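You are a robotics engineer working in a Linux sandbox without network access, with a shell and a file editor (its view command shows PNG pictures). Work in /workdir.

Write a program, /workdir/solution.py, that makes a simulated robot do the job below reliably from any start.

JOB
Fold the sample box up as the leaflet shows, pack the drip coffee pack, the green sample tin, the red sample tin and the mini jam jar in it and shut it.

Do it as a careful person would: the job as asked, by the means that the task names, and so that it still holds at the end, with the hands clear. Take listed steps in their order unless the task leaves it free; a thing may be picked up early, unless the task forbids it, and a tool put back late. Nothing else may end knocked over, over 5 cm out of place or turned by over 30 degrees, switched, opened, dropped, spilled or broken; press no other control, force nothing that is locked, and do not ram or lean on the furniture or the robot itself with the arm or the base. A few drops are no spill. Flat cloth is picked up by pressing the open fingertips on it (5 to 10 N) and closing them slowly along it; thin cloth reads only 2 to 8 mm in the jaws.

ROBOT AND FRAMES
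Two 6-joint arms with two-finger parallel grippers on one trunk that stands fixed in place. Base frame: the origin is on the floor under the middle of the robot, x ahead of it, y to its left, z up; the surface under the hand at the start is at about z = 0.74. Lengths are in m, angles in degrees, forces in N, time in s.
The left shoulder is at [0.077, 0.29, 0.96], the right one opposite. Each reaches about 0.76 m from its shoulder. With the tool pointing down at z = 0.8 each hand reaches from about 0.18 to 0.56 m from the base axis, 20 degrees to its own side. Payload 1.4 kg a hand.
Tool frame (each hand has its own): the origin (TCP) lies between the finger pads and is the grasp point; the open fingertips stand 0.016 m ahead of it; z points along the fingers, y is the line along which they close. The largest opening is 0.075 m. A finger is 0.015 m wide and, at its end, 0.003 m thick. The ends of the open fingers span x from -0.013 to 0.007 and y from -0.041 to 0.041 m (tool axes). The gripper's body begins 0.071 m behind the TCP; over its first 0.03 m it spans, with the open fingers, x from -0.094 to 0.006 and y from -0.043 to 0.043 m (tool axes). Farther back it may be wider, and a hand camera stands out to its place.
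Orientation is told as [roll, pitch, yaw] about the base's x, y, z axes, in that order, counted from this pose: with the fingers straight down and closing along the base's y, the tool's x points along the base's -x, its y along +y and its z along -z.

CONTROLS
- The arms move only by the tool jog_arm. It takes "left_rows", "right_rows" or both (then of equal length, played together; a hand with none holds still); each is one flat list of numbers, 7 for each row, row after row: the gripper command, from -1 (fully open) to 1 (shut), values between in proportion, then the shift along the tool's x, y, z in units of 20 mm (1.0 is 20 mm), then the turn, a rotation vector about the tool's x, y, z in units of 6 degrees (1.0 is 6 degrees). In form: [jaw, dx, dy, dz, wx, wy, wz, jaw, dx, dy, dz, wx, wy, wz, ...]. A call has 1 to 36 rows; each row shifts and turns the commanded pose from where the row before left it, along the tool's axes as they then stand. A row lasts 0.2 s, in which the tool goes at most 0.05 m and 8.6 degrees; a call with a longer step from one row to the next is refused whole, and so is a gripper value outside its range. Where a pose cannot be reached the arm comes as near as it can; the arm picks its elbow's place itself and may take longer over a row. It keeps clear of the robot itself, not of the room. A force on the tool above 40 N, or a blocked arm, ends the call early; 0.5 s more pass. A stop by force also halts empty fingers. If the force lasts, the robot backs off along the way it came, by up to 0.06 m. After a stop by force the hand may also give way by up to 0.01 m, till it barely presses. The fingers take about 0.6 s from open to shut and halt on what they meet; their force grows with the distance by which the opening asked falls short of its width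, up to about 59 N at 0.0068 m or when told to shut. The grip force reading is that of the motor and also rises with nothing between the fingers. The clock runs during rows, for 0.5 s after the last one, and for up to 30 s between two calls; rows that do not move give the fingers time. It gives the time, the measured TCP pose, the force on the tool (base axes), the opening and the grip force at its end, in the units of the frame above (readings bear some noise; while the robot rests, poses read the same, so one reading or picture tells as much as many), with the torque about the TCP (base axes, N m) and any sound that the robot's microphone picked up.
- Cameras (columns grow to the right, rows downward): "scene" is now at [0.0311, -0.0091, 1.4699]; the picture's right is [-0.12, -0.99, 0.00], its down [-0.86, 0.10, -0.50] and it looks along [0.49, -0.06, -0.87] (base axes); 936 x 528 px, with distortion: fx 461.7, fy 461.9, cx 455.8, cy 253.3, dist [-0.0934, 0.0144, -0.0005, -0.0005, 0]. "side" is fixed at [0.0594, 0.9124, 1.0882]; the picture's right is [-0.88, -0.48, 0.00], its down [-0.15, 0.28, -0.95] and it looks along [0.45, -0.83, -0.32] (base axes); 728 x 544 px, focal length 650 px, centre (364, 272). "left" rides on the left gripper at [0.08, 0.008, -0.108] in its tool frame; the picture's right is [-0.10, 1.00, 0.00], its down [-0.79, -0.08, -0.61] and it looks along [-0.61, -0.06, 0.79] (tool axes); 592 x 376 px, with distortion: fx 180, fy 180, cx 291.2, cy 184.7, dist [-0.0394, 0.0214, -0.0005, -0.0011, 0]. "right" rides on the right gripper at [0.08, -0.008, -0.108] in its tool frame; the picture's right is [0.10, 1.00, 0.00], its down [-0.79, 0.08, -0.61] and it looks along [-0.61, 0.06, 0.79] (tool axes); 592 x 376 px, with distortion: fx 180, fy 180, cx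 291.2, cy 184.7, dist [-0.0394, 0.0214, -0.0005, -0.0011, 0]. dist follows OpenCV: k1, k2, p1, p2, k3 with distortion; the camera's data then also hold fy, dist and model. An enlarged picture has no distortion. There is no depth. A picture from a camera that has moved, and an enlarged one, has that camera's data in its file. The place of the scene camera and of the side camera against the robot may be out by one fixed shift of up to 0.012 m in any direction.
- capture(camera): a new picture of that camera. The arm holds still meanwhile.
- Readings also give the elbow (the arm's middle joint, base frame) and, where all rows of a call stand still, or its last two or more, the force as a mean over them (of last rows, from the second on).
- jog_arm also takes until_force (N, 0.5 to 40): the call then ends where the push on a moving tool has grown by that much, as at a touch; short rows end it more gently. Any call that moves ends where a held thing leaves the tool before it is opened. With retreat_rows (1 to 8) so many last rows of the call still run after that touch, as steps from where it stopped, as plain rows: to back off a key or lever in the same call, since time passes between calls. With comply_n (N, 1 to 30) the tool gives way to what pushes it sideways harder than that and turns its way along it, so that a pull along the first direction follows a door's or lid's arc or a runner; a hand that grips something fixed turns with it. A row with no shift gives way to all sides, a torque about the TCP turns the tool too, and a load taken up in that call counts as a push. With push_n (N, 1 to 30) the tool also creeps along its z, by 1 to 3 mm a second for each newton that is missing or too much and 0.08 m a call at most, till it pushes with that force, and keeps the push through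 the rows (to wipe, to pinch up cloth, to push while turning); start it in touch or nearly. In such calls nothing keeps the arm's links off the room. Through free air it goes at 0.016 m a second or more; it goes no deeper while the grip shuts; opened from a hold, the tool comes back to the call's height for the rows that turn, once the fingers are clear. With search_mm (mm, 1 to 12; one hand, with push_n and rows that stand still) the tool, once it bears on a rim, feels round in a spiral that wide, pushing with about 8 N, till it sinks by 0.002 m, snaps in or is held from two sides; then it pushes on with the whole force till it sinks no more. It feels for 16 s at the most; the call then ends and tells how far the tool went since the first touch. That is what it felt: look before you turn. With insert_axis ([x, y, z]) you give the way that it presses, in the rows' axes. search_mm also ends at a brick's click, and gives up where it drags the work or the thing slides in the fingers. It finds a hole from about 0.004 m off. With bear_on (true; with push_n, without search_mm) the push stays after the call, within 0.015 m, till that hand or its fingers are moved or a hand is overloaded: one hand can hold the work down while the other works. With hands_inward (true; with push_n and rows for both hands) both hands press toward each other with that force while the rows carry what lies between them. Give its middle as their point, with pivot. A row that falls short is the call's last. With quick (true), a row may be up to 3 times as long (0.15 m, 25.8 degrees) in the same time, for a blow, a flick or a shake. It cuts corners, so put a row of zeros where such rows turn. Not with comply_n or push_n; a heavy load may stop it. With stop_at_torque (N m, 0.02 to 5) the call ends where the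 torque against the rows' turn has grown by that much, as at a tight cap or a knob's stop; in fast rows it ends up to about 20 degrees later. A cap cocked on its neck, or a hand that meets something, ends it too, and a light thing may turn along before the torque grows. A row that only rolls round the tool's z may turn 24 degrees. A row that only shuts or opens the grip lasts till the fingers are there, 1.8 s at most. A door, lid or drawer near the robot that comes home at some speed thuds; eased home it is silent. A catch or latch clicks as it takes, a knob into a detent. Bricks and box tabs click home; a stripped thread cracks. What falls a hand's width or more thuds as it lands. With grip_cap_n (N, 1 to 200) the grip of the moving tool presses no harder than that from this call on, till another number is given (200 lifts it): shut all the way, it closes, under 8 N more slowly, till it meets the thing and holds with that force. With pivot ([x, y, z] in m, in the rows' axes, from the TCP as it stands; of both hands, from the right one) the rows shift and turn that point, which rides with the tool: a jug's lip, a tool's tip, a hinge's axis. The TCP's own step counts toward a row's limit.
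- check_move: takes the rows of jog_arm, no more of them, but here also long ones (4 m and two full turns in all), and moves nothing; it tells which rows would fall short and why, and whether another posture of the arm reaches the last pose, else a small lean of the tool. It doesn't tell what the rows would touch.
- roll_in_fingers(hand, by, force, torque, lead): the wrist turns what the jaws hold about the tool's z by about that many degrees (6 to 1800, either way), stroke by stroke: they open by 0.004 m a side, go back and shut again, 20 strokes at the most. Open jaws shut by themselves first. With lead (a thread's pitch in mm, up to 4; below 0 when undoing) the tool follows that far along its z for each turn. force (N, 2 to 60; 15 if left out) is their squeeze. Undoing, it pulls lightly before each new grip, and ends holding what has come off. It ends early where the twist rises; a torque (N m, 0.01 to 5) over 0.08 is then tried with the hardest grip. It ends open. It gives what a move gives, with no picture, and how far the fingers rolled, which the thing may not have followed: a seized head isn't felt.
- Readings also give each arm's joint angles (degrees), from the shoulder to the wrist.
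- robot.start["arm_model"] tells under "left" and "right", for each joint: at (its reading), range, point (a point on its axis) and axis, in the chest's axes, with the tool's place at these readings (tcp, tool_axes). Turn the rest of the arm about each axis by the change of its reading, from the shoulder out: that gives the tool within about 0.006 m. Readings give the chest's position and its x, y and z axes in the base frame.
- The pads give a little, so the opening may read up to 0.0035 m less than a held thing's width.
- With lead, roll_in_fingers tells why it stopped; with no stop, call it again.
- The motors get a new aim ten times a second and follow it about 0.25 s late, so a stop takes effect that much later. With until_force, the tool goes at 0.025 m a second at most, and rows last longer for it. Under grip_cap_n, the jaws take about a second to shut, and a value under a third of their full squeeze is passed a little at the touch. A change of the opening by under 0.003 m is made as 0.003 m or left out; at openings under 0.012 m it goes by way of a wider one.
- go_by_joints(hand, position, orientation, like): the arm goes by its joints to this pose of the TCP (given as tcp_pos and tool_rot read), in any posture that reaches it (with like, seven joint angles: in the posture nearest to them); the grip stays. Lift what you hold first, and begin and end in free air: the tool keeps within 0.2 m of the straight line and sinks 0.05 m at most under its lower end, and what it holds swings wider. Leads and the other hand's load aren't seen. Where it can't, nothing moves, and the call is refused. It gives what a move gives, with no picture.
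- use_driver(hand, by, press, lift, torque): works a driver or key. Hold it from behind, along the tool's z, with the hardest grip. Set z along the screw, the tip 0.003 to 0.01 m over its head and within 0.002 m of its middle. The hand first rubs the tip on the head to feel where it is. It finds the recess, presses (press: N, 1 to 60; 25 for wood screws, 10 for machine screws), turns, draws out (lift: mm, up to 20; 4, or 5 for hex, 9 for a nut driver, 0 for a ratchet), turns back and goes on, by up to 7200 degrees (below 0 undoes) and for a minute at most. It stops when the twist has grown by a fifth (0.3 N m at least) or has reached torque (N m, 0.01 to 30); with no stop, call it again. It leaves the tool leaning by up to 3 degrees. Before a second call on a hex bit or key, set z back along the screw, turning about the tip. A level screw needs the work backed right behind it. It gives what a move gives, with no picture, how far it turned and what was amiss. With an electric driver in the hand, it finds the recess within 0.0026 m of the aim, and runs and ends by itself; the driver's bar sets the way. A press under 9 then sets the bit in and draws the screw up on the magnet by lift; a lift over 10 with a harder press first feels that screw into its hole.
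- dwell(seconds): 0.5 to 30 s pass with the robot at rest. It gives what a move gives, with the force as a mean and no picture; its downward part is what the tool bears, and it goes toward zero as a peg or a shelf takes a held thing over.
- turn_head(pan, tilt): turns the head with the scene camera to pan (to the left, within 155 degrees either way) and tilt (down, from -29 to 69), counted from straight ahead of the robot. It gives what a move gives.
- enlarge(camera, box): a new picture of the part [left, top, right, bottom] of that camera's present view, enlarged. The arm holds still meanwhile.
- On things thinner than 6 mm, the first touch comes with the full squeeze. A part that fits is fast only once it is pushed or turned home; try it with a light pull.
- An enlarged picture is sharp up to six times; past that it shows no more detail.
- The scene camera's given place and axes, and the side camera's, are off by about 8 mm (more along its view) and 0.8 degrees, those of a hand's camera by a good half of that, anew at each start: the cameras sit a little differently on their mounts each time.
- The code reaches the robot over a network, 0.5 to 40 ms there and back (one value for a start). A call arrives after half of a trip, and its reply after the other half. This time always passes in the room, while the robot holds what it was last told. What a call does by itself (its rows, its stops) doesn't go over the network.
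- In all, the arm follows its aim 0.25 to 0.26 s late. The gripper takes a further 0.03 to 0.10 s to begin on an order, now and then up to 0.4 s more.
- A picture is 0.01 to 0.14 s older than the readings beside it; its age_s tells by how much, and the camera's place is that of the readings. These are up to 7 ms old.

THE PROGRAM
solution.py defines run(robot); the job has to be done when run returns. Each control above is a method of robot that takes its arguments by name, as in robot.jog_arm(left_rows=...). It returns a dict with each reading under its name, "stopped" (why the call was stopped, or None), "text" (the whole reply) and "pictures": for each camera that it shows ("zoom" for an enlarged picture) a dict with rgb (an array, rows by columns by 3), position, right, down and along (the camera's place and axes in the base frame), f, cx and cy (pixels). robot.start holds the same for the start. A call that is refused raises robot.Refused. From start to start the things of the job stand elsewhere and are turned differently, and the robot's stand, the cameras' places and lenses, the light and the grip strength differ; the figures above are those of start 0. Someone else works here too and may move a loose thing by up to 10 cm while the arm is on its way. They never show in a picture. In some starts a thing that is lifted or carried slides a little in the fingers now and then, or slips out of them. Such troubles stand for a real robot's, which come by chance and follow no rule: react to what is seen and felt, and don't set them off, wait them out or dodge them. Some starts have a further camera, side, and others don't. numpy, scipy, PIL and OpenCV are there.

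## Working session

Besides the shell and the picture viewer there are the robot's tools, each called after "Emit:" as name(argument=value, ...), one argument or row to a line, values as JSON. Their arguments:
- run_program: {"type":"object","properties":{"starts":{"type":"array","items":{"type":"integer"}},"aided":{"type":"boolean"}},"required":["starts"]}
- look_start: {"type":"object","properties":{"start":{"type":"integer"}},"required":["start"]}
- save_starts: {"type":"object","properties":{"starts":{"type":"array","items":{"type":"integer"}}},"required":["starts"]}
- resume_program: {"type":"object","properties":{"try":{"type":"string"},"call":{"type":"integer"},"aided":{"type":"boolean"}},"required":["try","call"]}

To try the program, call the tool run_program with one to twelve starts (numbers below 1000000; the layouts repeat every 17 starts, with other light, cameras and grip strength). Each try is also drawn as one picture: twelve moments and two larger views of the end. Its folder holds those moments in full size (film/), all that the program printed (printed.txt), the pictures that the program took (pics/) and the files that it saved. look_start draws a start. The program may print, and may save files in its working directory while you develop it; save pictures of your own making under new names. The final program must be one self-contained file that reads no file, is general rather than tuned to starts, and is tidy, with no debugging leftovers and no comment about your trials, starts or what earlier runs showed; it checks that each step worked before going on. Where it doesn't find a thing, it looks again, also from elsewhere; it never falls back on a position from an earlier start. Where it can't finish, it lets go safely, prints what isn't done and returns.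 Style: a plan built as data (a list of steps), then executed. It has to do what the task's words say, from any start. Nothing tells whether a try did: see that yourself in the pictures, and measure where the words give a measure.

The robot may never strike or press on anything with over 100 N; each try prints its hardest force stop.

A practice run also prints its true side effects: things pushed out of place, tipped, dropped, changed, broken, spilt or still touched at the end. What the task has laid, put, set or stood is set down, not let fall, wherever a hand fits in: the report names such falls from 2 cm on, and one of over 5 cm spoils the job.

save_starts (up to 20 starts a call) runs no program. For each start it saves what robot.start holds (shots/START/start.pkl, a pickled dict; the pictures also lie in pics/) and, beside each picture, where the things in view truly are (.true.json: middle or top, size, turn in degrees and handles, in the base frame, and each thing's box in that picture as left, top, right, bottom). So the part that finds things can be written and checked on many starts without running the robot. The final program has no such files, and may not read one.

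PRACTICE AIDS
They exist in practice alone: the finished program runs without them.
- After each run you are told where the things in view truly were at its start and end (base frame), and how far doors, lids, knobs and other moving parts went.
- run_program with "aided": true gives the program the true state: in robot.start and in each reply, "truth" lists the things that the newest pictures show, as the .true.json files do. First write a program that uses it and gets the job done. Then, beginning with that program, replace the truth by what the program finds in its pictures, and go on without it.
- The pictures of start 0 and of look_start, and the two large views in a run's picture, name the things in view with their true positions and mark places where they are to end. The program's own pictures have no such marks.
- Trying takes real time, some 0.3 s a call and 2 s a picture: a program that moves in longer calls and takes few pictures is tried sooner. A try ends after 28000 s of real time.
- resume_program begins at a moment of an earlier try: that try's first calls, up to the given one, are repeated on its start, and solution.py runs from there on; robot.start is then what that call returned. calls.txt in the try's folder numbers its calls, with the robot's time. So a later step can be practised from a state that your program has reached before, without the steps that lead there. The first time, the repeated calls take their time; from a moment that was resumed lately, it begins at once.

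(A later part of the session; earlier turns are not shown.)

```bash
cd /workdir; ls; ls dev runs | head -80; cat dev/lib1.py
```

```text
dev
log.txt
m.png
m0.png
m1.png
m2.png
pics
runs
shots
solution.py
start0
dev:
fitarm.py
fitk.py
geom0.py
last.sh
lib0.py
lib1.py
mock.py
mont.py
ops1.py
pnp.py
rect.py
top.py

runs:
002_start0
003_start1
004_start12
005_start12
006_start4
007_start4
008_start4
009_start4
010_start4
011_start4
012_start16
013_start16
014_start16
015_start16
016_start16
017_start16
018_start16
019_start16
020_start16
021_start12
022_start12
023_start12
024_start12
025_start12
026_start12
027_start12
028_start12
029_start12
030_start12
import numpy as np, pickle, glob, builtins
from scipy.spatial.transform import Rotation as Rot
np.set_printoptions(precision=1,suppress=True,linewidth=200)
_log=open('log.txt','w')
def print(*a,**k): builtins.print(*a,**k,file=_log,flush=True)
X,Y,Z=np.eye(3); HANDS=('left','right'); TIP=0.016; OPEN=0.075
def rotm(ax,deg): return Rot.from_rotvec(np.radians(deg)*np.array(ax,float)/np.linalg.norm(ax)).as_matrix()
def rpy(r,p,y): return Rot.from_euler('xyz',[r,p,y],degrees=True).as_matrix()@np.diag([-1.,1,-1])
def torpy(R): return Rot.from_matrix(R@np.diag([-1.,1,-1])).as_euler('xyz',degrees=True)
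def cs(d): return np.cos(np.radians(d)),np.sin(np.radians(d))
def tr(r): return {t['name'].replace('sample box ',''):t for t in r.get('truth',[])}
SH={'left side':'L','right side':'R','left front ear':'LFe','right front ear':'RFe','left back ear':'LBe','right back ear':'RBe','front wall':'F','wall top':'T','inner wall':'I','back wall':'B','lid':'Lid','lid flap':'Fl','left lid wing':'LW','right lid wing':'RW'}
KQ=np.array([80,80,80,10,10,10.]); FLEX=np.array([.03,.03,.03,.55,.55,.55])
class Arm:
    def __init__(s,start,h):
        m=start['arm_model'][h]; k=[0,1,3,4,5,6]
        s.at=np.array(m['at'])[k]; s.lim=np.array(m['range'])[k]
        s.pt=np.array(m['point'])[k]+start['chest position']; s.ax=np.array(m['axis'])[k]; s.ax/=np.linalg.norm(s.ax,axis=1)[:,None]
        s.p0=np.array(m['tcp'])+start['chest position']; s.R0=Rot.from_matrix(np.array(m['tool_axes']).T).as_matrix()
        s.dq=np.zeros(6); s.shift=np.zeros(3)
    def fk(s,q):
        R=np.eye(3); t=np.zeros(3); P=[];A=[]
        Q=Rot.from_rotvec(np.radians(q-s.at)[:,None]*s.ax).as_matrix()
        for i in range(6):
            P.append(R@s.pt[i]+t); A.append(R@s.ax[i])
            t=t+R@(s.pt[i]-Q[i]@s.pt[i]); R=R@Q[i]
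        return R@s.p0+t,R@s.R0,np.array(P),np.array(A)
    def ik(s,p,R,q=None,it=60):
        q=np.array(s.at if q is None else q,float)
        for _ in range(it):
            p1,R1,P,A=s.fk(q)
            e=np.r_[p-p1,0.2*Rot.from_matrix(R@R1.T).as_rotvec()]
            if np.linalg.norm(e)<5e-5: break
            J=np.r_[np.cross(A,p1-P).T,0.2*A.T]
            dq=np.degrees(np.linalg.solve(J.T@J+2e-5*np.eye(6),J.T@e))
            q=np.clip(q+dq*min(1,25/np.abs(dq).max()),s.lim[:,0],s.lim[:,1])
        return q,np.linalg.norm(e)
    def weight(s,p,R,P,A):
        pts=np.array([(P[1]+P[2])/2,(P[2]+P[3])/2,P[4],P[5],p+R@[-0.03,0,-0.09]]); m=np.array([1.47,.98,.47,.4,.75])
        return np.array([-9.81*np.cross(A[j],pts[max(j-1,0):]-P[j])[:,2]@m[max(j-1,0):] for j in range(6)])
    def command(s,p,R,F,pt,q):
        q,e=s.ik(p-s.shift,R,q); p1,R1,P,A=s.fk(q)
        tau=np.cross(A,pt-s.shift-P)@F
        return q-s.dq-FLEX*(s.weight(p1,R1,P,A)-tau)+np.degrees(tau/KQ),q,e
    def true(s,q,F):
        p,R,P,A=s.fk(q)
        p,R,_,_=s.fk(q+s.dq+FLEX*(s.weight(p,R,P,A)-np.cross(A,p+R@[0,0,TIP]-P)@F))
        return p+s.shift,R
class W:
    """waypoint: finger f (-1, 0, 1 along tool y) has its tip at pos and exerts F"""
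    def __init__(s,pos,R,w=OPEN,f=0,F=(0,0,0),n=1,jaw=None,fp=None):
        s.tip=np.array(pos,float); s.R=R; s.p=s.tip-R@[0,f*w/2,TIP]; s.F=np.array(F,float); s.n=n
        s.jaw=1-2*w/OPEN if jaw is None else jaw; s.fp=s.tip if fp is None else fp
class Rig:
    def __init__(s,robot,cal=None):
        s.r=robot; s.last=robot.start; s.rec=[]; s.truth={}
        s.cmd={h:s.read(h) for h in HANDS}; s.F={h:np.zeros(3) for h in HANDS}; s.trim={h:np.zeros(6) for h in HANDS}
        s.jaw={h:1-2*min(s.last[h+'_opening'],OPEN)/OPEN for h in HANDS}; s.start=robot.start; s.way={}; s.lost={h:True for h in HANDS}
        if s.last['time_s']>0:
            for f in sorted(glob.glob('/workdir/runs/*/rec.pkl'))[::-1]:
                rec=pickle.load(open(f,'rb'))
                m=[(abs(r.get('time_s',-9)-s.last['time_s']),i) for i,(c,r) in enumerate(rec) if abs(r.get('time_s',-9)-s.last['time_s'])<1.0 and all(np.allclose(r[h+'_tcp_pos'],s.last[h+'_tcp_pos'],atol=5e-3) for h in HANDS)]
                if m: s.cmd,s.F,s.trim,s.jaw,s.truth,s.start=rec[min(m)[1]][0]; print('resumed',f,min(m)); break
            else: print('no record')
        s.start={k:s.start[k] for k in ('arm_model','chest position')}
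        s.arm={h:Arm(s.start,h) for h in HANDS}; s.note(s.last)
        if cal:
            for h,x in pickle.load(open(cal,'rb')).items(): s.arm[h].dq=x[:6]; s.arm[h].shift=x[15:18]/1000
    def note(s,r):
        s.last={**s.last,**r}; s.truth={**s.truth,**tr(r)}
        s.rec.append(((dict(s.cmd),dict(s.F),dict(s.trim),dict(s.jaw),s.truth,s.start),{k:v for k,v in s.last.items() if k not in('pictures','truth','text','arm_model')})); pickle.dump(s.rec,open('rec.pkl','wb')); return r
    def read(s,h): return np.array(s.last[h+'_tcp_pos']),rpy(*s.last[h+'_tool_rot'])
    def q(s,h): return np.array(s.last[h+'_joint angles'])[[0,1,3,4,5,6]]
    def w(s,h): return s.last[h+'_opening']
    def pose(s,h): return s.arm[h].true(s.q(h),s.F[h])
    def tip(s,h,f=0): p,R=s.pose(h); return p+R@[0,f*s.w(h)/2,TIP]
    def go(s,left=None,right=None,step=0.03,turn=7,rest=1,**kw):
        ways={h:w for h,w in (('left',left),('right',right)) if w}; rows={h:[] for h in ways}; q={h:s.q(h) for h in ways}
        for i in range(max(map(len,ways.values()))):
            seg={}
            for h,ws in ways.items():
                w=ws[min(i,len(ws)-1)]; qc,q[h],e=s.arm[h].command(w.p,w.R,w.F,w.fp,q[h])
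                if e>0.003: raise RuntimeError(f'ik {h} {i} {e:.3f} {q[h]}')
                p1,R1=s.arm[h].fk(qc+s.trim[h])[:2]; p,R=s.cmd[h]; rv=Rot.from_matrix(R.T@R1).as_rotvec()
                seg[h]=(p1-p,rv,R,w.jaw,max(w.n,int(np.ceil(max(np.linalg.norm(p1-p)/step,np.degrees(np.linalg.norm(rv))/turn)))))
                s.cmd[h]=(p1,R1); s.F[h]=w.F; s.jaw[h]=w.jaw; s.way[h]=w
            n=max(v[4] for v in seg.values())
            for h,(d,rv,R,jaw,_) in seg.items():
                for k in range(n):
                    rows[h].append([float(np.clip(jaw,-1,1)),*(R.T@d/n/0.02),*(np.degrees(rv/n)/6)]); R=R@Rot.from_rotvec(rv/n).as_matrix()
        for h in rows: rows[h]+=[[rows[h][-1][0],0,0,0,0,0,0]]*rest
        return s.play(rows,**kw)
    def play(s,rows,**kw):
        for i in range(0,max(map(len,rows.values())),36):
            r=s.last=s.r.jog_arm(**{h+'_rows':[float(x) for r in v[i:i+36] for x in r] for h,v in rows.items()},**kw)
            odd={k:v for k,v in r.items() if ('reach' in k or 'sound' in k or 'heard' in k or k=='stopped') and v}
            if odd: print('   !!',' '.join(map(str,odd.values()))[:100])
            if r['stopped'] or any('reach' in k for k in odd):
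                for h in rows: s.cmd[h]=s.read(h); s.F[h]=np.zeros(3); s.lost[h]=True
                s.note(r); return False
        s.note(r); return True
    def jump(s,h,w):
        qc,q,e=s.arm[h].command(w.p,w.R,w.F,w.fp,s.q(h))
        if e>0.003: raise RuntimeError(f'ik {h} {e:.3f} {q}')
        p,R=s.arm[h].fk(qc)[:2]; r=s.r.go_by_joints(hand=h,position=p.tolist(),orientation=torpy(R).tolist(),like=np.insert(qc,2,0).tolist())
        s.cmd[h]=(p,R); s.F[h]=w.F; s.way[h]=w; s.lost[h]=False; s.trim[h]=np.zeros(6); s.note(r)
        if r['stopped']: print('   !!',r['stopped'][:100])
        print('jump',h,(s.read(h)[0]-p)*1000,s.q(h)-qc)
    def grip(s,h,w,n=5,**kw):
        s.jaw[h]=1-2*w/OPEN; return s.play({h:[[s.jaw[h],0,0,0,0,0,0]]*n},**kw)
    def settle(s,h,tol=0.002):
        w=s.way[h]; A=s.arm[h]
        for _ in range(3):
            p,R=s.pose(h)
            if np.linalg.norm(p-w.p)<tol: break
            s.trim[h]=s.trim[h]+0.7*(A.command(w.p,w.R,w.F,w.fp,s.q(h))[0]-s.q(h)); w.n=1; s.go(**{h:[w]})
    def st(s,*names):
        t=s.truth; b=t['sample box']
        return f"box {b['centre'][0]:.3f} {b['centre'][1]:.3f} y{b['yaw']:.0f} t{b['tilt']} "+' '.join(f"{v}={t[k]['now']:.0f}" for k,v in SH.items() if k in t and (v in names or not names and abs(t[k]['now'])>1))
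    def box(s):
        t=s.truth['sample box']; return np.r_[t['centre'][:2],0.7415],rotm(Z,t['yaw'])
    def ang(s,k): return s.truth[{v:k for k,v in SH.items()}[k]]['now']
    def cap(s,cam): return s.note(s.r.capture(camera=cam))['pictures'][cam]
    def zoom(s,cam,pt,half):
        if not hasattr(s,'cams'): s.cams={}
        if cam not in s.cams: s.cams[cam]=s.cap(cam)
        c=s.cams[cam]; d=np.array(pt)-c['position']; z=d@c['along']
        u=c['cx']+c['f']*(d@c['right'])/z; v=c['cy']+c['f']*(d@c['down'])/z
        H,W_=c['rgb'].shape[:2]; hw=c['f']*half/z; hh=hw*H/W_
        u=np.clip(u,hw,W_-hw); v=np.clip(v,hh,H-hh)
        return s.note(s.r.enlarge(camera=cam,box=[int(u-hw),int(v-hh),int(u+hw),int(v+hh)]))
```

```bash
cd /workdir; cat dev/ops1.py; echo ------; cat /tmp/body.py; echo ------; cat dev/mock.py; cat dev/last.sh
```

```text
PAN={'R':((0.0865,0),(1,0),0.0505,1),'L':((-0.0865,0),(-1,0),0.0505,-1),'RW':((0.0815,0.218),(1,0),0.0427,1),'LW':((-0.0815,0.218),(-1,0),0.0427,-1),'Fl':((0,0.2778),(0,1),0.0417,1),'I':((0,-0.1294),(0,-1),0.054,-1),'F':((0,-0.079),(0,-1),0.052,-1)}
class Hinge:
    def __init__(s,b,name,along=0.):
        c,Rb=b.box(); o,u,s.L,s.f=PAN[name]; s.u=Rb@np.r_[u,0]; s.v=np.cross(s.u,Z); s.o=c+Rb@(np.r_[o,0]+along*np.abs([u[1],u[0],0])); s.name=name; s.lean=-15 if name=='L' else 0
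    def at(s,u,z): return s.o+u*s.u+z*Z
    def vec(s,u,z): return u*s.u+z*Z
    def rot(s,phi): return rotm(s.v,phi)@np.c_[np.cross(s.f*s.u,-Z),s.f*s.u,-Z]@rotm(Y,s.lean)
    def of(s,p): return 1000*np.array([s.u,Z])@(p-s.o)
def angle(b,name): return b.ang('T')+b.ang('I') if name=='I' else b.ang(name)
def span(L,d,t,phi):
    if t-phi<90: return L*cs(t-phi)[0]+d*cs(phi)[0]+0.0015
    return (d*cs(t)[1]+0.0015)/cs(t-phi)[1]
def stroke(b,name,along=0,h='left',N=22,phi1=40,hold=0):
    H=Hinge(b,name,along); f=H.f; L=H.L; top=0.0015; t=angle(b,name); c,s=cs(t); names=('T','I','F') if name=='I' else (name,)
    def rep(tag): print(f'{b.last["time_s"]:.0f}',tag,H.of(b.tip(h,-f)),H.of(b.tip(h,f)),round(b.last[h+'_wrist_force'][2]),round(b.w(h)*1000,1),b.last[h+'_grasp_force'],b.st(*names))
    phi0=np.interp(t,[7,8,35,70],[-2.3,-0.5,1,12]); d=min(0.045,(OPEN-0.0045-L*cs(t-phi0)[0])/cs(phi0)[0]); cap=12
    R=H.rot(phi0); mid=H.at(-d+(0.0375 if phi0<-2 else 0),0); b.trim[h]*=0
    if np.linalg.norm(b.tip(h,-f)-H.at(-d,0.012))>0.04: b.go(**{h:[W(b.tip(h,-f)*[1,1,0]+Z*0.82,b.pose(h)[1],OPEN,-f),W(H.at(-d,0.075),R,OPEN,-f)]})
    if b.lost[h]: b.jump(h,W(H.at(-d,0.02),R,OPEN,-f))
    b.go(**{h:[W(H.at(-d,0.009),R,OPEN,-f)]}); b.settle(h)
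    b.go(**{h:[W(H.at(-d,top),R,OPEN,-f,-7*Z,fp=H.at(0.0375-d,0),n=2),W(H.at(-d,top),R,OPEN,-f,-(N+2)*Z,fp=mid,n=3)]}); b.trim[h]*=0; rep(f'{name} press {d*1000:.0f}')
    P=b.tip(h,-f); d=min(d+0.002,-H.of(P)[0]/1000); w=span(L,d,t,phi0); hh=L*cs(t-phi0)[1]-d*cs(phi0)[1]
    ws=[W(P,R,w,-f,-(N+2)*Z,fp=mid,jaw=1-2*(w-0.006)/OPEN,n=4)]
    for phi in phi0+(phi1-phi0)*np.array([.06,.17,.3,.43,.56,.68,.79,.88,.95,.985,1]):
        t=max(t,min(135,phi+np.degrees(np.arcsin(min(1,(d*cs(phi)[1]+hh)/L))))); t=min(t,phi+75); w=span(L,d,t,phi)
        ws.append(W(P,H.rot(phi),w,-f,-N*Z,jaw=1-2*(w-0.007)/OPEN))
    ok=b.go(**{h:ws},step=0.02,turn=8,grip_cap_n=cap); rep(f'roll {t:.0f} {w*1000:.0f}')
    if ok and t-phi>42:
        ws=[]
        for t in np.linspace(t,138,6)[1:]:
            w=span(L,d,t,phi); ws.append(W(P,H.rot(phi),w,-f,-N*Z,jaw=1-2*max(0.013,w-0.007)/OPEN))
        ok=b.go(**{h:ws},step=0.02,turn=8,grip_cap_n=18,rest=2); rep(f'close {w*1000:.0f}')
        if hold and angle(b,name)>122: b.note(b.r.dwell(seconds=hold)); rep('held')
    w=b.w(h); P=b.tip(h,-f); back=max(phi0,4)
    b.go(**{h:[W(P,H.rot(phi-(phi-back)*k/8),w+(OPEN-w)*k/4,-f,-N*Z*0.6) for k in range(1,5)]+[W(P,H.rot(back),OPEN,-f,-8*Z),W(P,H.rot(back),OPEN,-f),W(P+0.008*Z,H.rot(back),OPEN,-f)]},step=0.02); rep('off')
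def fold(b,name,goal,along=0,**kw):
    for k in range(5):
        if angle(b,name)>=goal: break
        stroke(b,name,along,**kw)
def drag(b,h,pos,goal,yaw,N=8):
    c,Rb=b.box(); R=Rb@rpy(0,0,-90); P=c+Rb@np.r_[pos,0.0015]; b.trim[h]*=0
    b.go(**{h:[W(P+0.06*Z,R),W(P+0.008*Z,R),W(P,R,F=-N*Z,n=3)]}); b.cap(h)
    for k in range(3):
        c,Rb=b.box(); P=b.tip(h); R=b.pose(h)[1]; Q=rotm(Z,yaw)@Rb.T; P1=np.r_[goal,0.7415]+Q@(P-c); dv=P1-P; dist=np.linalg.norm(dv)
        print('drag',b.st('F'))
        if dist<0.006: break
        R=rpy(0,0,torpy(R)[2]); F=-N*Z+0.5*N*dv/dist
        b.go(**{h:[W(P,R,F=F),W(P1,Q@R,F=F,n=5),W(P1,Q@R,F=-N*Z)]},step=0.015)
    P=b.tip(h); b.go(**{h:[W(P,R),W(P+0.07*Z,R)]}); print('dragged',b.st('F'))
def hold(b,h,pos,R,N=18,w=0.05):
    c,Rb=b.box(); P=c+Rb@np.r_[pos,0.0015]; R=Rb@R; b.trim[h]*=0
    if b.lost[h] or Rot.from_matrix(R.T@b.pose(h)[1]).magnitude()>1: b.jump(h,W(P+0.1*Z,R,w))
    b.go(**{h:[W(P+0.07*Z,R,w),W(P+0.01*Z,R,w),W(P,R,w,0,-4*Z,n=2)]}); P=b.tip(h)
    b.go(**{h:[W(P,R,w,0,-N*Z)]},step=0.015); print('hold',(P-c)*1000,b.last[h+'_wrist_force'])
    return lambda: b.go(**{h:[W(P,R,w),W(P+0.07*Z,R,w)]})
def ear(b,name,r=0.034,w=0.045):
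    c,Rb=b.box(); s=1 if name[0]=='R' else -1; e=1 if name[1]=='B' else -1; h='left' if e>0 else 'right'
    o=c+Rb@[s*0.0865,e*0.076,0]; u=Rb@[0,e,0]; n=Rb@[-s,0,0]; R=Rb@rpy(0,-30*(e<0),90); f=-np.sign(R[:,1]@n); R=rotm(np.cross(n,Z),6)@R; lead=0.0065 if e>0 else 0.016
    def at(U,N,FU=0,FN=0,z=0.01): return W(o+(U+lead)*u+N*n+z*Z,R,w,f,FU*u+FN*n)
    def rep(tag): print(f'{b.last["time_s"]:.0f}',tag,1000*np.array([u,n,Z])@(b.tip(h,f)-o-lead*u),b.st(name,name[0]))
    b.trim[h]*=0
    if b.lost[h] or Rot.from_matrix(R.T@b.pose(h)[1]).magnitude()>1: b.jump(h,at(r,-0.022,z=0.09))
    b.go(**{h:[at(r,-0.022,z=0.07),at(r,-0.02,z=0.013)]}); b.settle(h,0.004); rep('near'); b.trim[h]*=0
    b.go(**{h:[at(r,-0.005)]+[at(r*cs(t)[0],r*cs(t)[1],-2.2*cs(t)[1],2.2*cs(t)[0]) for t in range(15,91,15)]},step=0.02); rep(90)
    b.go(**{h:[at(-0.011,r,-2.2),at(-0.022,r-0.001,-2.5),at(-0.034,r-0.003,-3,-0.5),at(-0.036,r-0.003,-4.5,-1)]},step=0.02,rest=15); rep(135)
    b.go(**{h:[at(-0.025,r,-1.5),at(-0.005,r,-0.5),at(0.018,r),at(0.02,r,z=0.07)]},step=0.025); rep('off')
def rise(b,h,z=0.83,w=None): b.go(**{h:[W(b.tip(h)*[1,1,0]+Z*z,b.pose(h)[1],b.w(h) if w is None else w)]})
def front(b,h='right',r=0.035,M=0.32):
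    H=Hinge(b,'F',-0.015); f=H.f; a0=angle(b,'I')
    def rep(tag): print(f'{b.last["time_s"]:.0f}',tag,H.of(b.tip(h,-f)),H.of(b.tip(h,f)),round(b.w(h)*1000),b.last[h+'_grasp_force'],b.st('F','T','I','L','R','LFe','RFe'))
    def lead(t,a,psi,w,r=r,k=1):
        c,s=cs(t+a); F=k*M/(r+0.052*cs(a)[0])
        return W(H.at(0.052*cs(t)[0]+r*c+0.003*s,0.052*cs(t)[1]+r*s-0.003*c),H.rot(-psi),w,-f,H.vec(-F*s,F*c))
    def trail(u,z,psi,w,Fu,Fz): return W(H.at(u,z),H.rot(-psi),w,f,H.vec(Fu,Fz))
    e=0.052+0.054*cs(a0)[0]; R=H.rot(-45)
    b.jump(h,W(H.at(e+0.025,0.06),R,0.004))
    b.go(**{h:[W(H.at(e+0.015,0.03),R,0),W(H.at(e+0.005,0.004),R,0)]}); b.settle(h,0.003); rep('near'); b.trim[h]*=0
    b.go(**{h:[lead(0,a0,45,0,k=0),lead(3,a0+5,45,0,k=0.5)]},step=0.01); rep('touch')
    b.go(**{h:[lead(t,a0+10+t/6,45-t/8,0) for t in (10,20,30,40)]},step=0.01); rep(40)
    b.go(**{h:[lead(50,48,38,0.02),lead(60,52,38,0.045),lead(70,58,38,0.046),lead(78,64,38,0.046)]},step=0.01); rep(78); b.zoom('side',b.box()[0]-0.05*Y,0.12)
    b.go(**{h:[trail(0.010,0.040,37,0.046,-3.5,-4),trail(0.005,0.039,33,0.045,-3,-6)]},step=0.01,rest=2); rep('up')
    b.go(**{h:[trail(0.004,0.039,25,0.043,-2,-8),trail(0.004,0.038,15,0.04,-1,-8)]},step=0.01,rest=2); rep('over'); b.zoom('side',b.box()[0]-0.05*Y,0.12)
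    b.go(**{h:[trail(0.003,0.032,5,0.036,-1,-8),trail(0.003,0.025,0,0.032,-1,-7)]},step=0.01,rest=2); rep('down')
    b.go(**{h:[trail(0.003,0.017,0,0.024,0,-5),trail(0.002,0.012,0,0.016,0,-3)]},step=0.01,rest=2,grip_cap_n=25); rep('in')
    b.grip(h,0,1,grip_cap_n=40); rep('squeeze'); print(b.last['text'][-300:]); b.zoom('side',b.box()[0]-0.05*Y,0.12)
    b.go(**{h:[trail(0.012,0.012,0,0.035,0,0),trail(0.012,0.012,0,0.035,0,0),trail(0.012,0.08,0,0.035,0,0)]},step=0.02); rep('off')
------
def run(robot):
    b=Rig(robot,'/workdir/runs/021_start12/cal.pkl'); c,Rb=b.box()
    H=Hinge(b,'I',-0.015); b.jump('left',W(H.at(0.02,0.09),H.rot(0))); b.cap('left')
    fold(b,'I',18,-0.015); print(b.st()); rise(b,'left',0.84)
    up=hold(b,'left',(0,0.022),rpy(0,-38,-90),w=0.0,N=22); b.cap('side')
    front(b); up(); b.zoom('side',b.box()[0],0.15); print(b.st())
------
"""dry run: python dev/mock.py START  (kinematics only; a floor at the table)"""
import sys,pickle,json,runpy,os,numpy as np
from scipy.spatial.transform import Rotation as Rot
os.chdir('/tmp'); G=runpy.run_path('/workdir/dev/lib1.py'); n=sys.argv[1]
class Robot:
    class Refused(Exception): pass
    def __init__(s):
        s.start=pickle.load(open(f'/workdir/shots/{n}/start.pkl','rb')); T={}
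        for c in ('scene','left','right','side'):
            for t in json.load(open(f'/workdir/shots/{n}/pics/000_{c}.true.json'))['things']: T[t['name'],tuple(t.get('centre',()))]=t
        s.start['truth']=list(T.values())
        if len(sys.argv)>2:
            for t in s.start['truth']:
                if t['name']=='sample box': t['centre'][:2]=map(float,sys.argv[2:4]); t['yaw']=0
        pass; s.r={k:v for k,v in s.start.items()}; s.A={h:G['Arm'](s.start,h) for h in G['HANDS']}
        s.c={h:(np.array(s.r[h+'_tcp_pos']),G['rpy'](*s.r[h+'_tool_rot'])) for h in G['HANDS']}
    def jog_arm(s,**k):
        s.r=dict(s.r,stopped=None)
        for h in G['HANDS']:
            if h+'_rows' not in k: continue
            rows=np.reshape(k[h+'_rows'],(-1,7)); p,R=s.c[h]; assert len(rows)<=36
            for r in rows:
                assert np.linalg.norm(r[1:4])<=2.5 and np.linalg.norm(r[4:])*6<=8.6 and abs(r[0])<=1,r
                p=p+R@r[1:4]*0.02; R=R@Rot.from_rotvec(np.radians(6*r[4:])).as_matrix()
            s.c[h]=(p,R); q,e=s.A[h].ik(p,R,np.array(s.r[h+'_joint angles'])[[0,1,3,4,5,6]])
            if e>0.002: print('cmd out of reach',h,p,q.round(),e)
            p=np.r_[p[:2],max(p[2],0.757)]; q,e=s.A[h].ik(p,R,q)
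            s.r.update({h+'_tcp_pos':list(p),h+'_tool_rot':list(G['torpy'](R)),h+'_joint angles':list(np.insert(q,2,0)),h+'_opening':max(0.06,(1-rows[-1][0])*0.0375)})
        s.r['time_s']+=len(rows)*0.2+0.5; return s.r
    def go_by_joints(s,hand,position,orientation,like=None):
        s.c[hand]=(np.array(position),G['rpy'](*orientation)); s.r[hand+'_joint angles']=like or s.r[hand+'_joint angles']; return s.jog_arm(**{hand+'_rows':[-1,0,0,0,0,0,0]})
    def capture(s,camera): return {'pictures':{camera:s.start['pictures'][camera]},'truth':s.start['truth']}
    def enlarge(s,camera,box): return {'pictures':{'zoom':s.start['pictures'][camera]}}
    def dwell(s,seconds): return s.r
    def turn_head(s,pan,tilt): return s.r
r=Robot()
try: runpy.run_path('/workdir/solution.py')['run'](r); print('ok',r.r['time_s'])
except Exception as e:
    import traceback; print(repr(e),[(f.name,f.lineno) for f in traceback.extract_tb(e.__traceback__)]); os.system('tail -2 /tmp/log.txt')
os.system("grep '!!' /tmp/log.txt | head -12")
d=$(ls -d /workdir/runs/* | tail -1); echo $d; cat $d/log.txt | cut -c1-${1:-200}
```

```bash
cd /workdir; sed -i "s/s.lean=-15 if name=='L' else 0/s.lean=-15 if name in 'LF' else 0/" dev/ops1.py; cat dev/lib1.py dev/ops1.py /tmp/body.py > solution.py; python dev/mock.py 12 0.4 0.18
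```

```text
ok 83.40000000000003
```

Emit:
resume_program(
  try="030_start12",
  call=127,
  aided=true,
)

```text
start 12: the program crashed; ended at 286 s after 27 calls; force stops 0; side effects: none; picture: runs/031_start12/film.png
truly, at the start (base frame, m): sample box middle [0.353, 0.104, 0.741], turned 1.0 degrees; drip coffee pack middle [0.291, -0.306, 0.754], turned -16.0 degrees; sample box inside top [0.353, 0.105, 0.743], turned 1.0 degrees; sample tin middle [0.35, -0.15, 0.754], turned 6.0 degrees; sample tin middle [0.428, -0.322, 0.754], turned -27.0 degrees; mini jam jar middle [0.236, -0.138, 0.757], turned -81.0 degrees; sample box left front ear middle [0.244, -0.004, 0.741], turned to -0.0 degrees (shut 90.0, open 0.0); sample box left side middle [0.242, 0.101, 0.741], turned to 0.0 degrees (shut 90.0, open 0.0); sample box front wall middle [0.356, -0.001, 0.741], turned to -0.0 degrees (shut 90.0, open 0.0); sample box wall top middle [0.356, -0.029, 0.741], turned to -0.0 degrees (shut 90.0, open 0.0); sample box inner wall middle [0.357, -0.057, 0.741], turned to -0.0 degrees (shut 90.0, open 0.0); sample box left back ear middle [0.24, 0.205, 0.741], turned to 0.0 degrees (shut 90.0, open 0.0); sample box back wall middle [0.351, 0.208, 0.741], turned to -0.0 degrees (shut 90.0, open 0.0); sample box right front ear middle [0.467, 0.001, 0.741], turned to -0.0 degrees (shut 90.0, open 0.0); sample box right side middle [0.465, 0.106, 0.741], turned to 0.0 degrees (shut 90.0, open 0.0); sample box right back ear middle [0.463, 0.21, 0.741], turned to 0.0 degrees (shut 90.0, open 0.0)
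truly, at the end (base frame, m): sample box middle [0.487, 0.211, 0.742], turned -25.0 degrees; drip coffee pack middle [0.291, -0.306, 0.754], turned -16.0 degrees; sample box inside top [0.487, 0.212, 0.743], turned -25.0 degrees; sample tin middle [0.35, -0.15, 0.754], turned 6.0 degrees; sample tin middle [0.428, -0.322, 0.754], turned -27.0 degrees; mini jam jar middle [0.236, -0.138, 0.757], turned -81.0 degrees; sample box inner wall middle [0.419, 0.066, 0.749], turned to 1.6 degrees (shut 90.0, open 0.0); sample box wall top middle [0.43, 0.091, 0.742], turned to 12.5 degrees (shut 90.0, open 0.0); sample box left front ear middle [0.393, 0.167, 0.774], turned to 82.8 degrees (shut 90.0, open 0.0); sample box front wall middle [0.442, 0.116, 0.742], turned to -0.0 degrees (shut 90.0, open 0.0); sample box right front ear middle [0.509, 0.114, 0.771], turned to 86.3 degrees (shut 90.0, open 0.0); sample box left side middle [0.401, 0.251, 0.765], turned to 72.2 degrees (shut 90.0, open 0.0); sample box right side middle [0.569, 0.172, 0.766], turned to 80.7 degrees (shut 90.0, open 0.0); sample box left back ear middle [0.459, 0.31, 0.774], turned to 86.0 degrees (shut 90.0, open 0.0); sample box right back ear middle [0.577, 0.254, 0.771], turned to 86.1 degrees (shut 90.0, open 0.0); sample box back wall middle [0.531, 0.305, 0.742], turned to 0.0 degrees (shut 90.0, open 0.0)
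truly, parts that move: sample box left front ear turns from 90 (shut) to 0 (open) degrees: -0 at the start, -1 to 148.2 on the way, 82.8 at the end; sample box left side turns from 90 (shut) to 0 (open) degrees: 0 at the start, 0 to 83.7 on the way, 72.2 at the end; sample box front wall turns from 90 (shut) to 0 (open) degrees: -0 at the start, -0.1 to 2.6 on the way, -0 at the end; sample box wall top turns from 90 (shut) to 0 (open) degrees: -0 at the start, -0.1 to 33.6 on the way, 12.5 at the end; sample box inner wall turns from 90 (shut) to 0 (open) degrees: -0 at the start, -0.6 to 15 on the way, 1.6 at the end; sample box left back ear turns from 90 (shut) to 0 (open) degrees: 0 at the start, -1.1 to 153.8 on the way, 86 at the end; sample box back wall turns from 90 (shut) to 0 (open) degrees: -0 at the start, -0.1 to 2.8 on the way, 0 at the end; sample box right front ear turns from 90 (shut) to 0 (open) degrees: -0 at the start, -1.2 to 153.1 on the way, 86.3 at the end
Traceback (most recent call last):
  File "solution.py", line 222, in run
    up=hold(b,'left',(0,0.022),rpy(0,-38,-90),w=0.0,N=22); b.cap('side')
  File "solution.py", line 183, in hold
    if b.lost[h] or Rot.from_matrix(R.T@b.pose(h)[1]).magnitude()>1: b.jump(h,W(P+0.1*Z,R,w))
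                                                                     ~~~~~~^^^^^^^^^^^^^^^^^^
  File "solution.py", line 104, in jump
    if e>0.003: raise RuntimeError(f'ik {h} {e:.3f} {q}')
                ^^^^^^^^^^^^^^^^^^^^^^^^^^^^^^^^^^^^^^^^^
RuntimeError: ik left 0.011 [  -0.3   53.4   57.8   87.3   56.2 -118. ]
```

```bash
cd /workdir; sh dev/last.sh 150 | head -70; cat runs/031_start12/calls.txt | tail -30 | cut -c1-120; ls runs/031_start12/film
```

```text
/workdir/runs/031_start12
resumed /workdir/runs/030_start12/rec.pkl (0.09999999999999432, 31)
jump left [-1.  -1.1  2.1] [ 0.1 -0.6  0.6 -0.3  0.   0.4]
239 I press 17 [-15.9   3.3] [58.4  0.8] 25 74.4 0.0 box 0.400 0.180 y2 t0 F=-0 T=-0 I=0
243 roll 54 66 [-20.9   5.1] [27.8 39.7] 28 59.8 0.1 box 0.419 0.188 y-5 t0 F=-0 T=3 I=-1
246 off [-22.9  11.2] [51.9 16.4] -1 75.0 0.0 box 0.420 0.189 y-5 t0 F=-0 T=3 I=-1
249 I press 17 [-16.7   3.5] [58.1  0.8] 25 74.8 0.1 box 0.420 0.189 y-5 t0 F=-0 T=3 I=-1
252 roll 57 66 [-21.6   4.9] [26.8 38.2] 28 58.8 0.0 box 0.432 0.193 y-10 t0 F=-0 T=3 I=-0
255 off [-23.4  10.4] [51.3 16.2] 0 75.0 0.0 box 0.433 0.194 y-9 t0 F=-0 T=3 I=-0
259 I press 17 [-16.4   3.6] [58.3  1. ] 26 74.8 0.0 box 0.433 0.194 y-9 t0 F=-0 T=3 I=-0
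263 roll 57 66 [-19.2   5.4] [28.7 39.3] 26 58.8 0.0 box 0.446 0.199 y-14 t0 F=-0 T=7 I=0
265 off [-20.1  13.8] [54.5 19.3] 0 74.8 0.1 box 0.449 0.199 y-14 t0 F=-0 T=7 I=0
268 I press 17 [-17.7   3.4] [57.   0.8] 25 74.8 0.1 box 0.449 0.199 y-14 t0 F=-0 T=7 I=0
272 roll 63 65 [-20.2   6.4] [26.2 39.1] 26 56.8 0.2 box 0.466 0.205 y-20 t0 F=2 T=32 I=15
274 off [-22.4  11.7] [52.4 17.1] -1 75.0 0.0 box 0.467 0.206 y-20 t0 F=-0 T=11 I=1
278 I press 18 [-17.2   3.4] [57.8  3.3] 25 75.0 0.0 box 0.467 0.206 y-20 t0 F=-0 T=11 I=1
282 roll 65 64 [-20.    7.2] [25.5 39.6] 25 56.0 0.0 box 0.486 0.211 y-25 t0 F=3 T=34 I=14
285 off [-22.3  11.2] [52.5 16.8] 0 75.0 0.1 box 0.487 0.211 y-25 t0 F=-0 T=12 I=2
box 0.487 0.211 y-25 t0 L=72 R=81 LFe=83 RFe=86 LBe=86 RBe=86 T=12 I=2
125 232.4 s jog_arm
126 232.4 s capture
127 232.5 s enlarge
128 233.9 s go_by_joints
129 233.9 s capture
130 235.0 s jog_arm
131 236.4 s jog_arm
132 237.3 s jog_arm
133 239.0 s jog_arm
134 243.0 s jog_arm
135 245.7 s jog_arm
136 246.8 s jog_arm
137 248.6 s jog_arm
138 252.3 s jog_arm
139 255.0 s jog_arm
140 256.2 s jog_arm
141 257.1 s jog_arm
142 258.8 s jog_arm
143 262.6 s jog_arm
144 265.1 s jog_arm
145 266.2 s jog_arm
146 267.9 s jog_arm
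147 271.7 s jog_arm
148 274.4 s jog_arm
149 275.6 s jog_arm
150 276.5 s jog_arm
151 278.2 s jog_arm
152 282.0 s jog_arm
153 284.9 s jog_arm
154 286.2 s jog_arm
00_167s.png
01_176s.png
02_188s.png
03_198s.png
04_209s.png
05_221s.png
06_221s.png
07_232s.png
08_246s.png
09_259s.png
10_274s.png
11_286s.png
```

View /workdir/runs/031_start12/film.png

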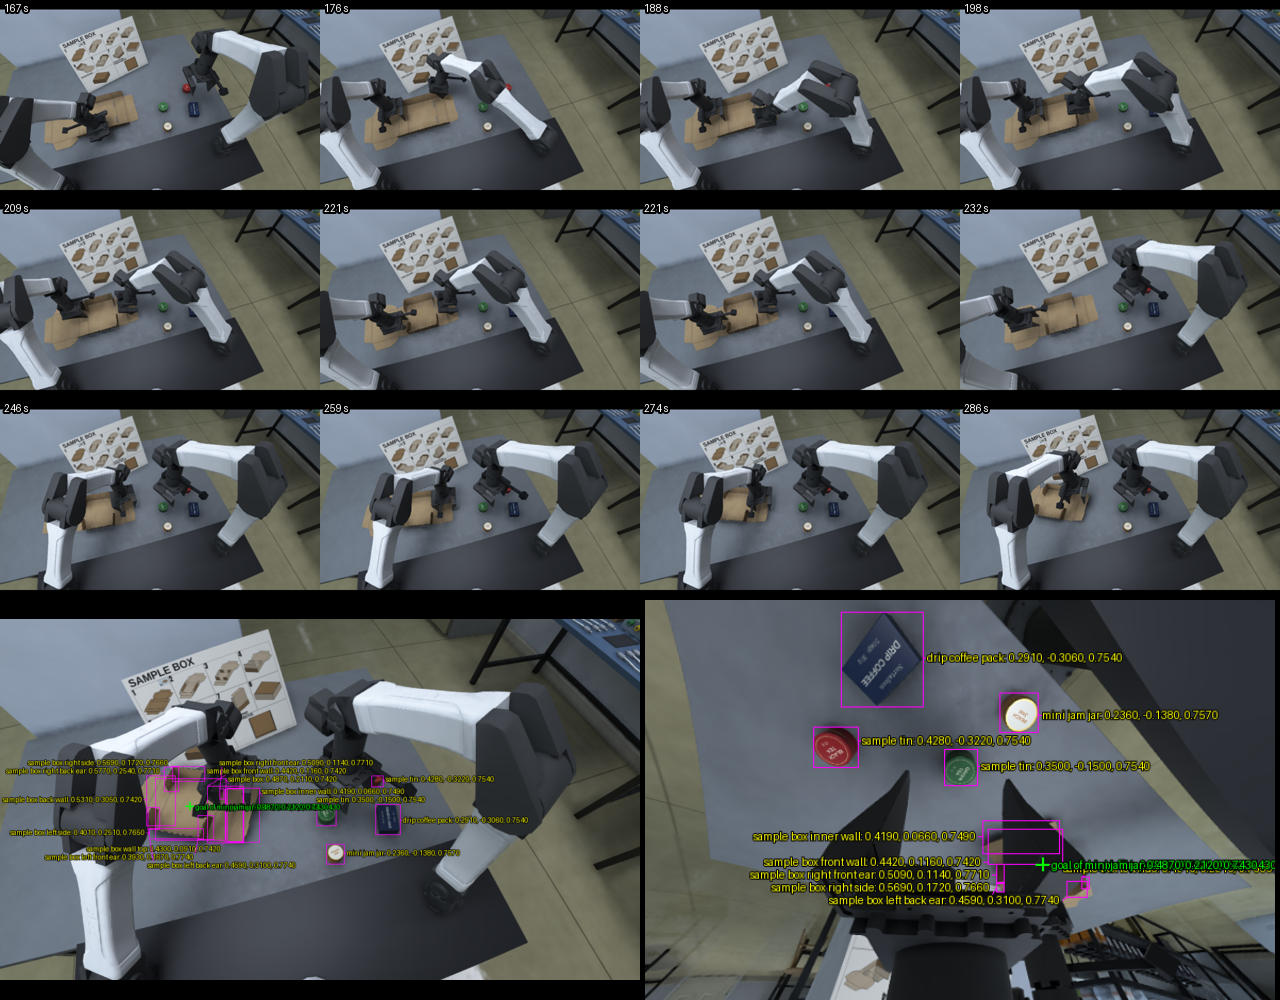

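```bash
cd /workdir; sed -i "s/s.lean=-15 if name in 'LF' else 0/s.lean=-15 if name in 'LFI' else 0/" dev/ops1.py; sed -i "s/fold(b,'I',18,-0.015)/fold(b,'I',9,-0.008,phi1=27)/" /tmp/body.py; cat dev/lib1.py dev/ops1.py /tmp/body.py > solution.py; python dev/mock.py 12 0.4 0.18
```

```text
ok 89.00000000000003
```

Emit:
resume_program(
  try="030_start12",
  call=127,
  aided=true,
)

```text
start 12: the program ran to its end; ended at 284 s after 35 calls; force stops 0; side effects: sb box inner is still touched; picture: runs/032_start12/film.png
truly, at the start (base frame, m): sample box middle [0.353, 0.104, 0.741], turned 1.0 degrees; drip coffee pack middle [0.291, -0.306, 0.754], turned -16.0 degrees; sample box inside top [0.353, 0.105, 0.743], turned 1.0 degrees; sample tin middle [0.35, -0.15, 0.754], turned 6.0 degrees; sample tin middle [0.428, -0.322, 0.754], turned -27.0 degrees; mini jam jar middle [0.236, -0.138, 0.757], turned -81.0 degrees; sample box left front ear middle [0.244, -0.004, 0.741], turned to -0.0 degrees (shut 90.0, open 0.0); sample box left side middle [0.242, 0.101, 0.741], turned to 0.0 degrees (shut 90.0, open 0.0); sample box front wall middle [0.356, -0.001, 0.741], turned to -0.0 degrees (shut 90.0, open 0.0); sample box wall top middle [0.356, -0.029, 0.741], turned to -0.0 degrees (shut 90.0, open 0.0); sample box inner wall middle [0.357, -0.057, 0.741], turned to -0.0 degrees (shut 90.0, open 0.0); sample box left back ear middle [0.24, 0.205, 0.741], turned to 0.0 degrees (shut 90.0, open 0.0); sample box back wall middle [0.351, 0.208, 0.741], turned to -0.0 degrees (shut 90.0, open 0.0); sample box right front ear middle [0.467, 0.001, 0.741], turned to -0.0 degrees (shut 90.0, open 0.0); sample box right side middle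 [0.465, 0.106, 0.741], turned to 0.0 degrees (shut 90.0, open 0.0); sample box right back ear middle [0.463, 0.21, 0.741], turned to 0.0 degrees (shut 90.0, open 0.0)
truly, at the end (base frame, m): sample box middle [0.4, 0.198, 0.741], turned 0.0 degrees; drip coffee pack middle [0.291, -0.306, 0.754], turned -16.0 degrees; sample box inside top [0.4, 0.199, 0.743], turned 0.0 degrees; sample tin middle [0.35, -0.15, 0.754], turned 6.0 degrees; sample tin middle [0.428, -0.322, 0.754], turned -27.0 degrees; mini jam jar middle [0.236, -0.138, 0.757], turned -81.0 degrees; sample box inner wall middle [0.4, 0.121, 0.822], turned to 8.8 degrees (shut 90.0, open 0.0); sample box wall top middle [0.4, 0.116, 0.795], turned to 7.0 degrees (shut 90.0, open 0.0); sample box front wall middle [0.4, 0.117, 0.767], turned to 86.6 degrees (shut 90.0, open 0.0); sample box left front ear middle [0.328, 0.123, 0.777], turned to 92.8 degrees (shut 90.0, open 0.0); sample box left back ear middle [0.326, 0.275, 0.776], turned to 86.6 degrees (shut 90.0, open 0.0); sample box right back ear middle [0.471, 0.275, 0.776], turned to 86.5 degrees (shut 90.0, open 0.0); sample box right front ear middle [0.471, 0.124, 0.777], turned to 93.4 degrees (shut 90.0, open 0.0); sample box left side middle [0.302, 0.197, 0.764], turned to 63.3 degrees (shut 90.0, open 0.0); sample box right side middle [0.497, 0.198, 0.764], turned to 64.8 degrees (shut 90.0, open 0.0); sample box back wall middle [0.399, 0.302, 0.741], turned to -0.0 degrees (shut 90.0, open 0.0)
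truly, parts that move: sample box left front ear turns from 90 (shut) to 0 (open) degrees: -0 at the start, -0 to 156.6 on the way, 92.8 at the end; sample box left side turns from 90 (shut) to 0 (open) degrees: 0 at the start, 0 to 72.2 on the way, 63.3 at the end; sample box front wall turns from 90 (shut) to 0 (open) degrees: -0 at the start, -0 to 118.5 on the way, 86.6 at the end; sample box wall top turns from 90 (shut) to 0 (open) degrees: -0 at the start, -0.1 to 18.6 on the way, 7 at the end; sample box inner wall turns from 90 (shut) to 0 (open) degrees: -0 at the start, -0 to 24.4 on the way, 8.8 at the end; sample box left back ear turns from 90 (shut) to 0 (open) degrees: 0 at the start, 0 to 86.9 on the way, 86.6 at the end; sample box back wall turns from 90 (shut) to 0 (open) degrees: -0 at the start, -0 to -0 on the way, -0 at the end; sample box right front ear turns from 90 (shut) to 0 (open) degrees: -0 at the start, -0 to 157.7 on the way, 93.4 at the end
```

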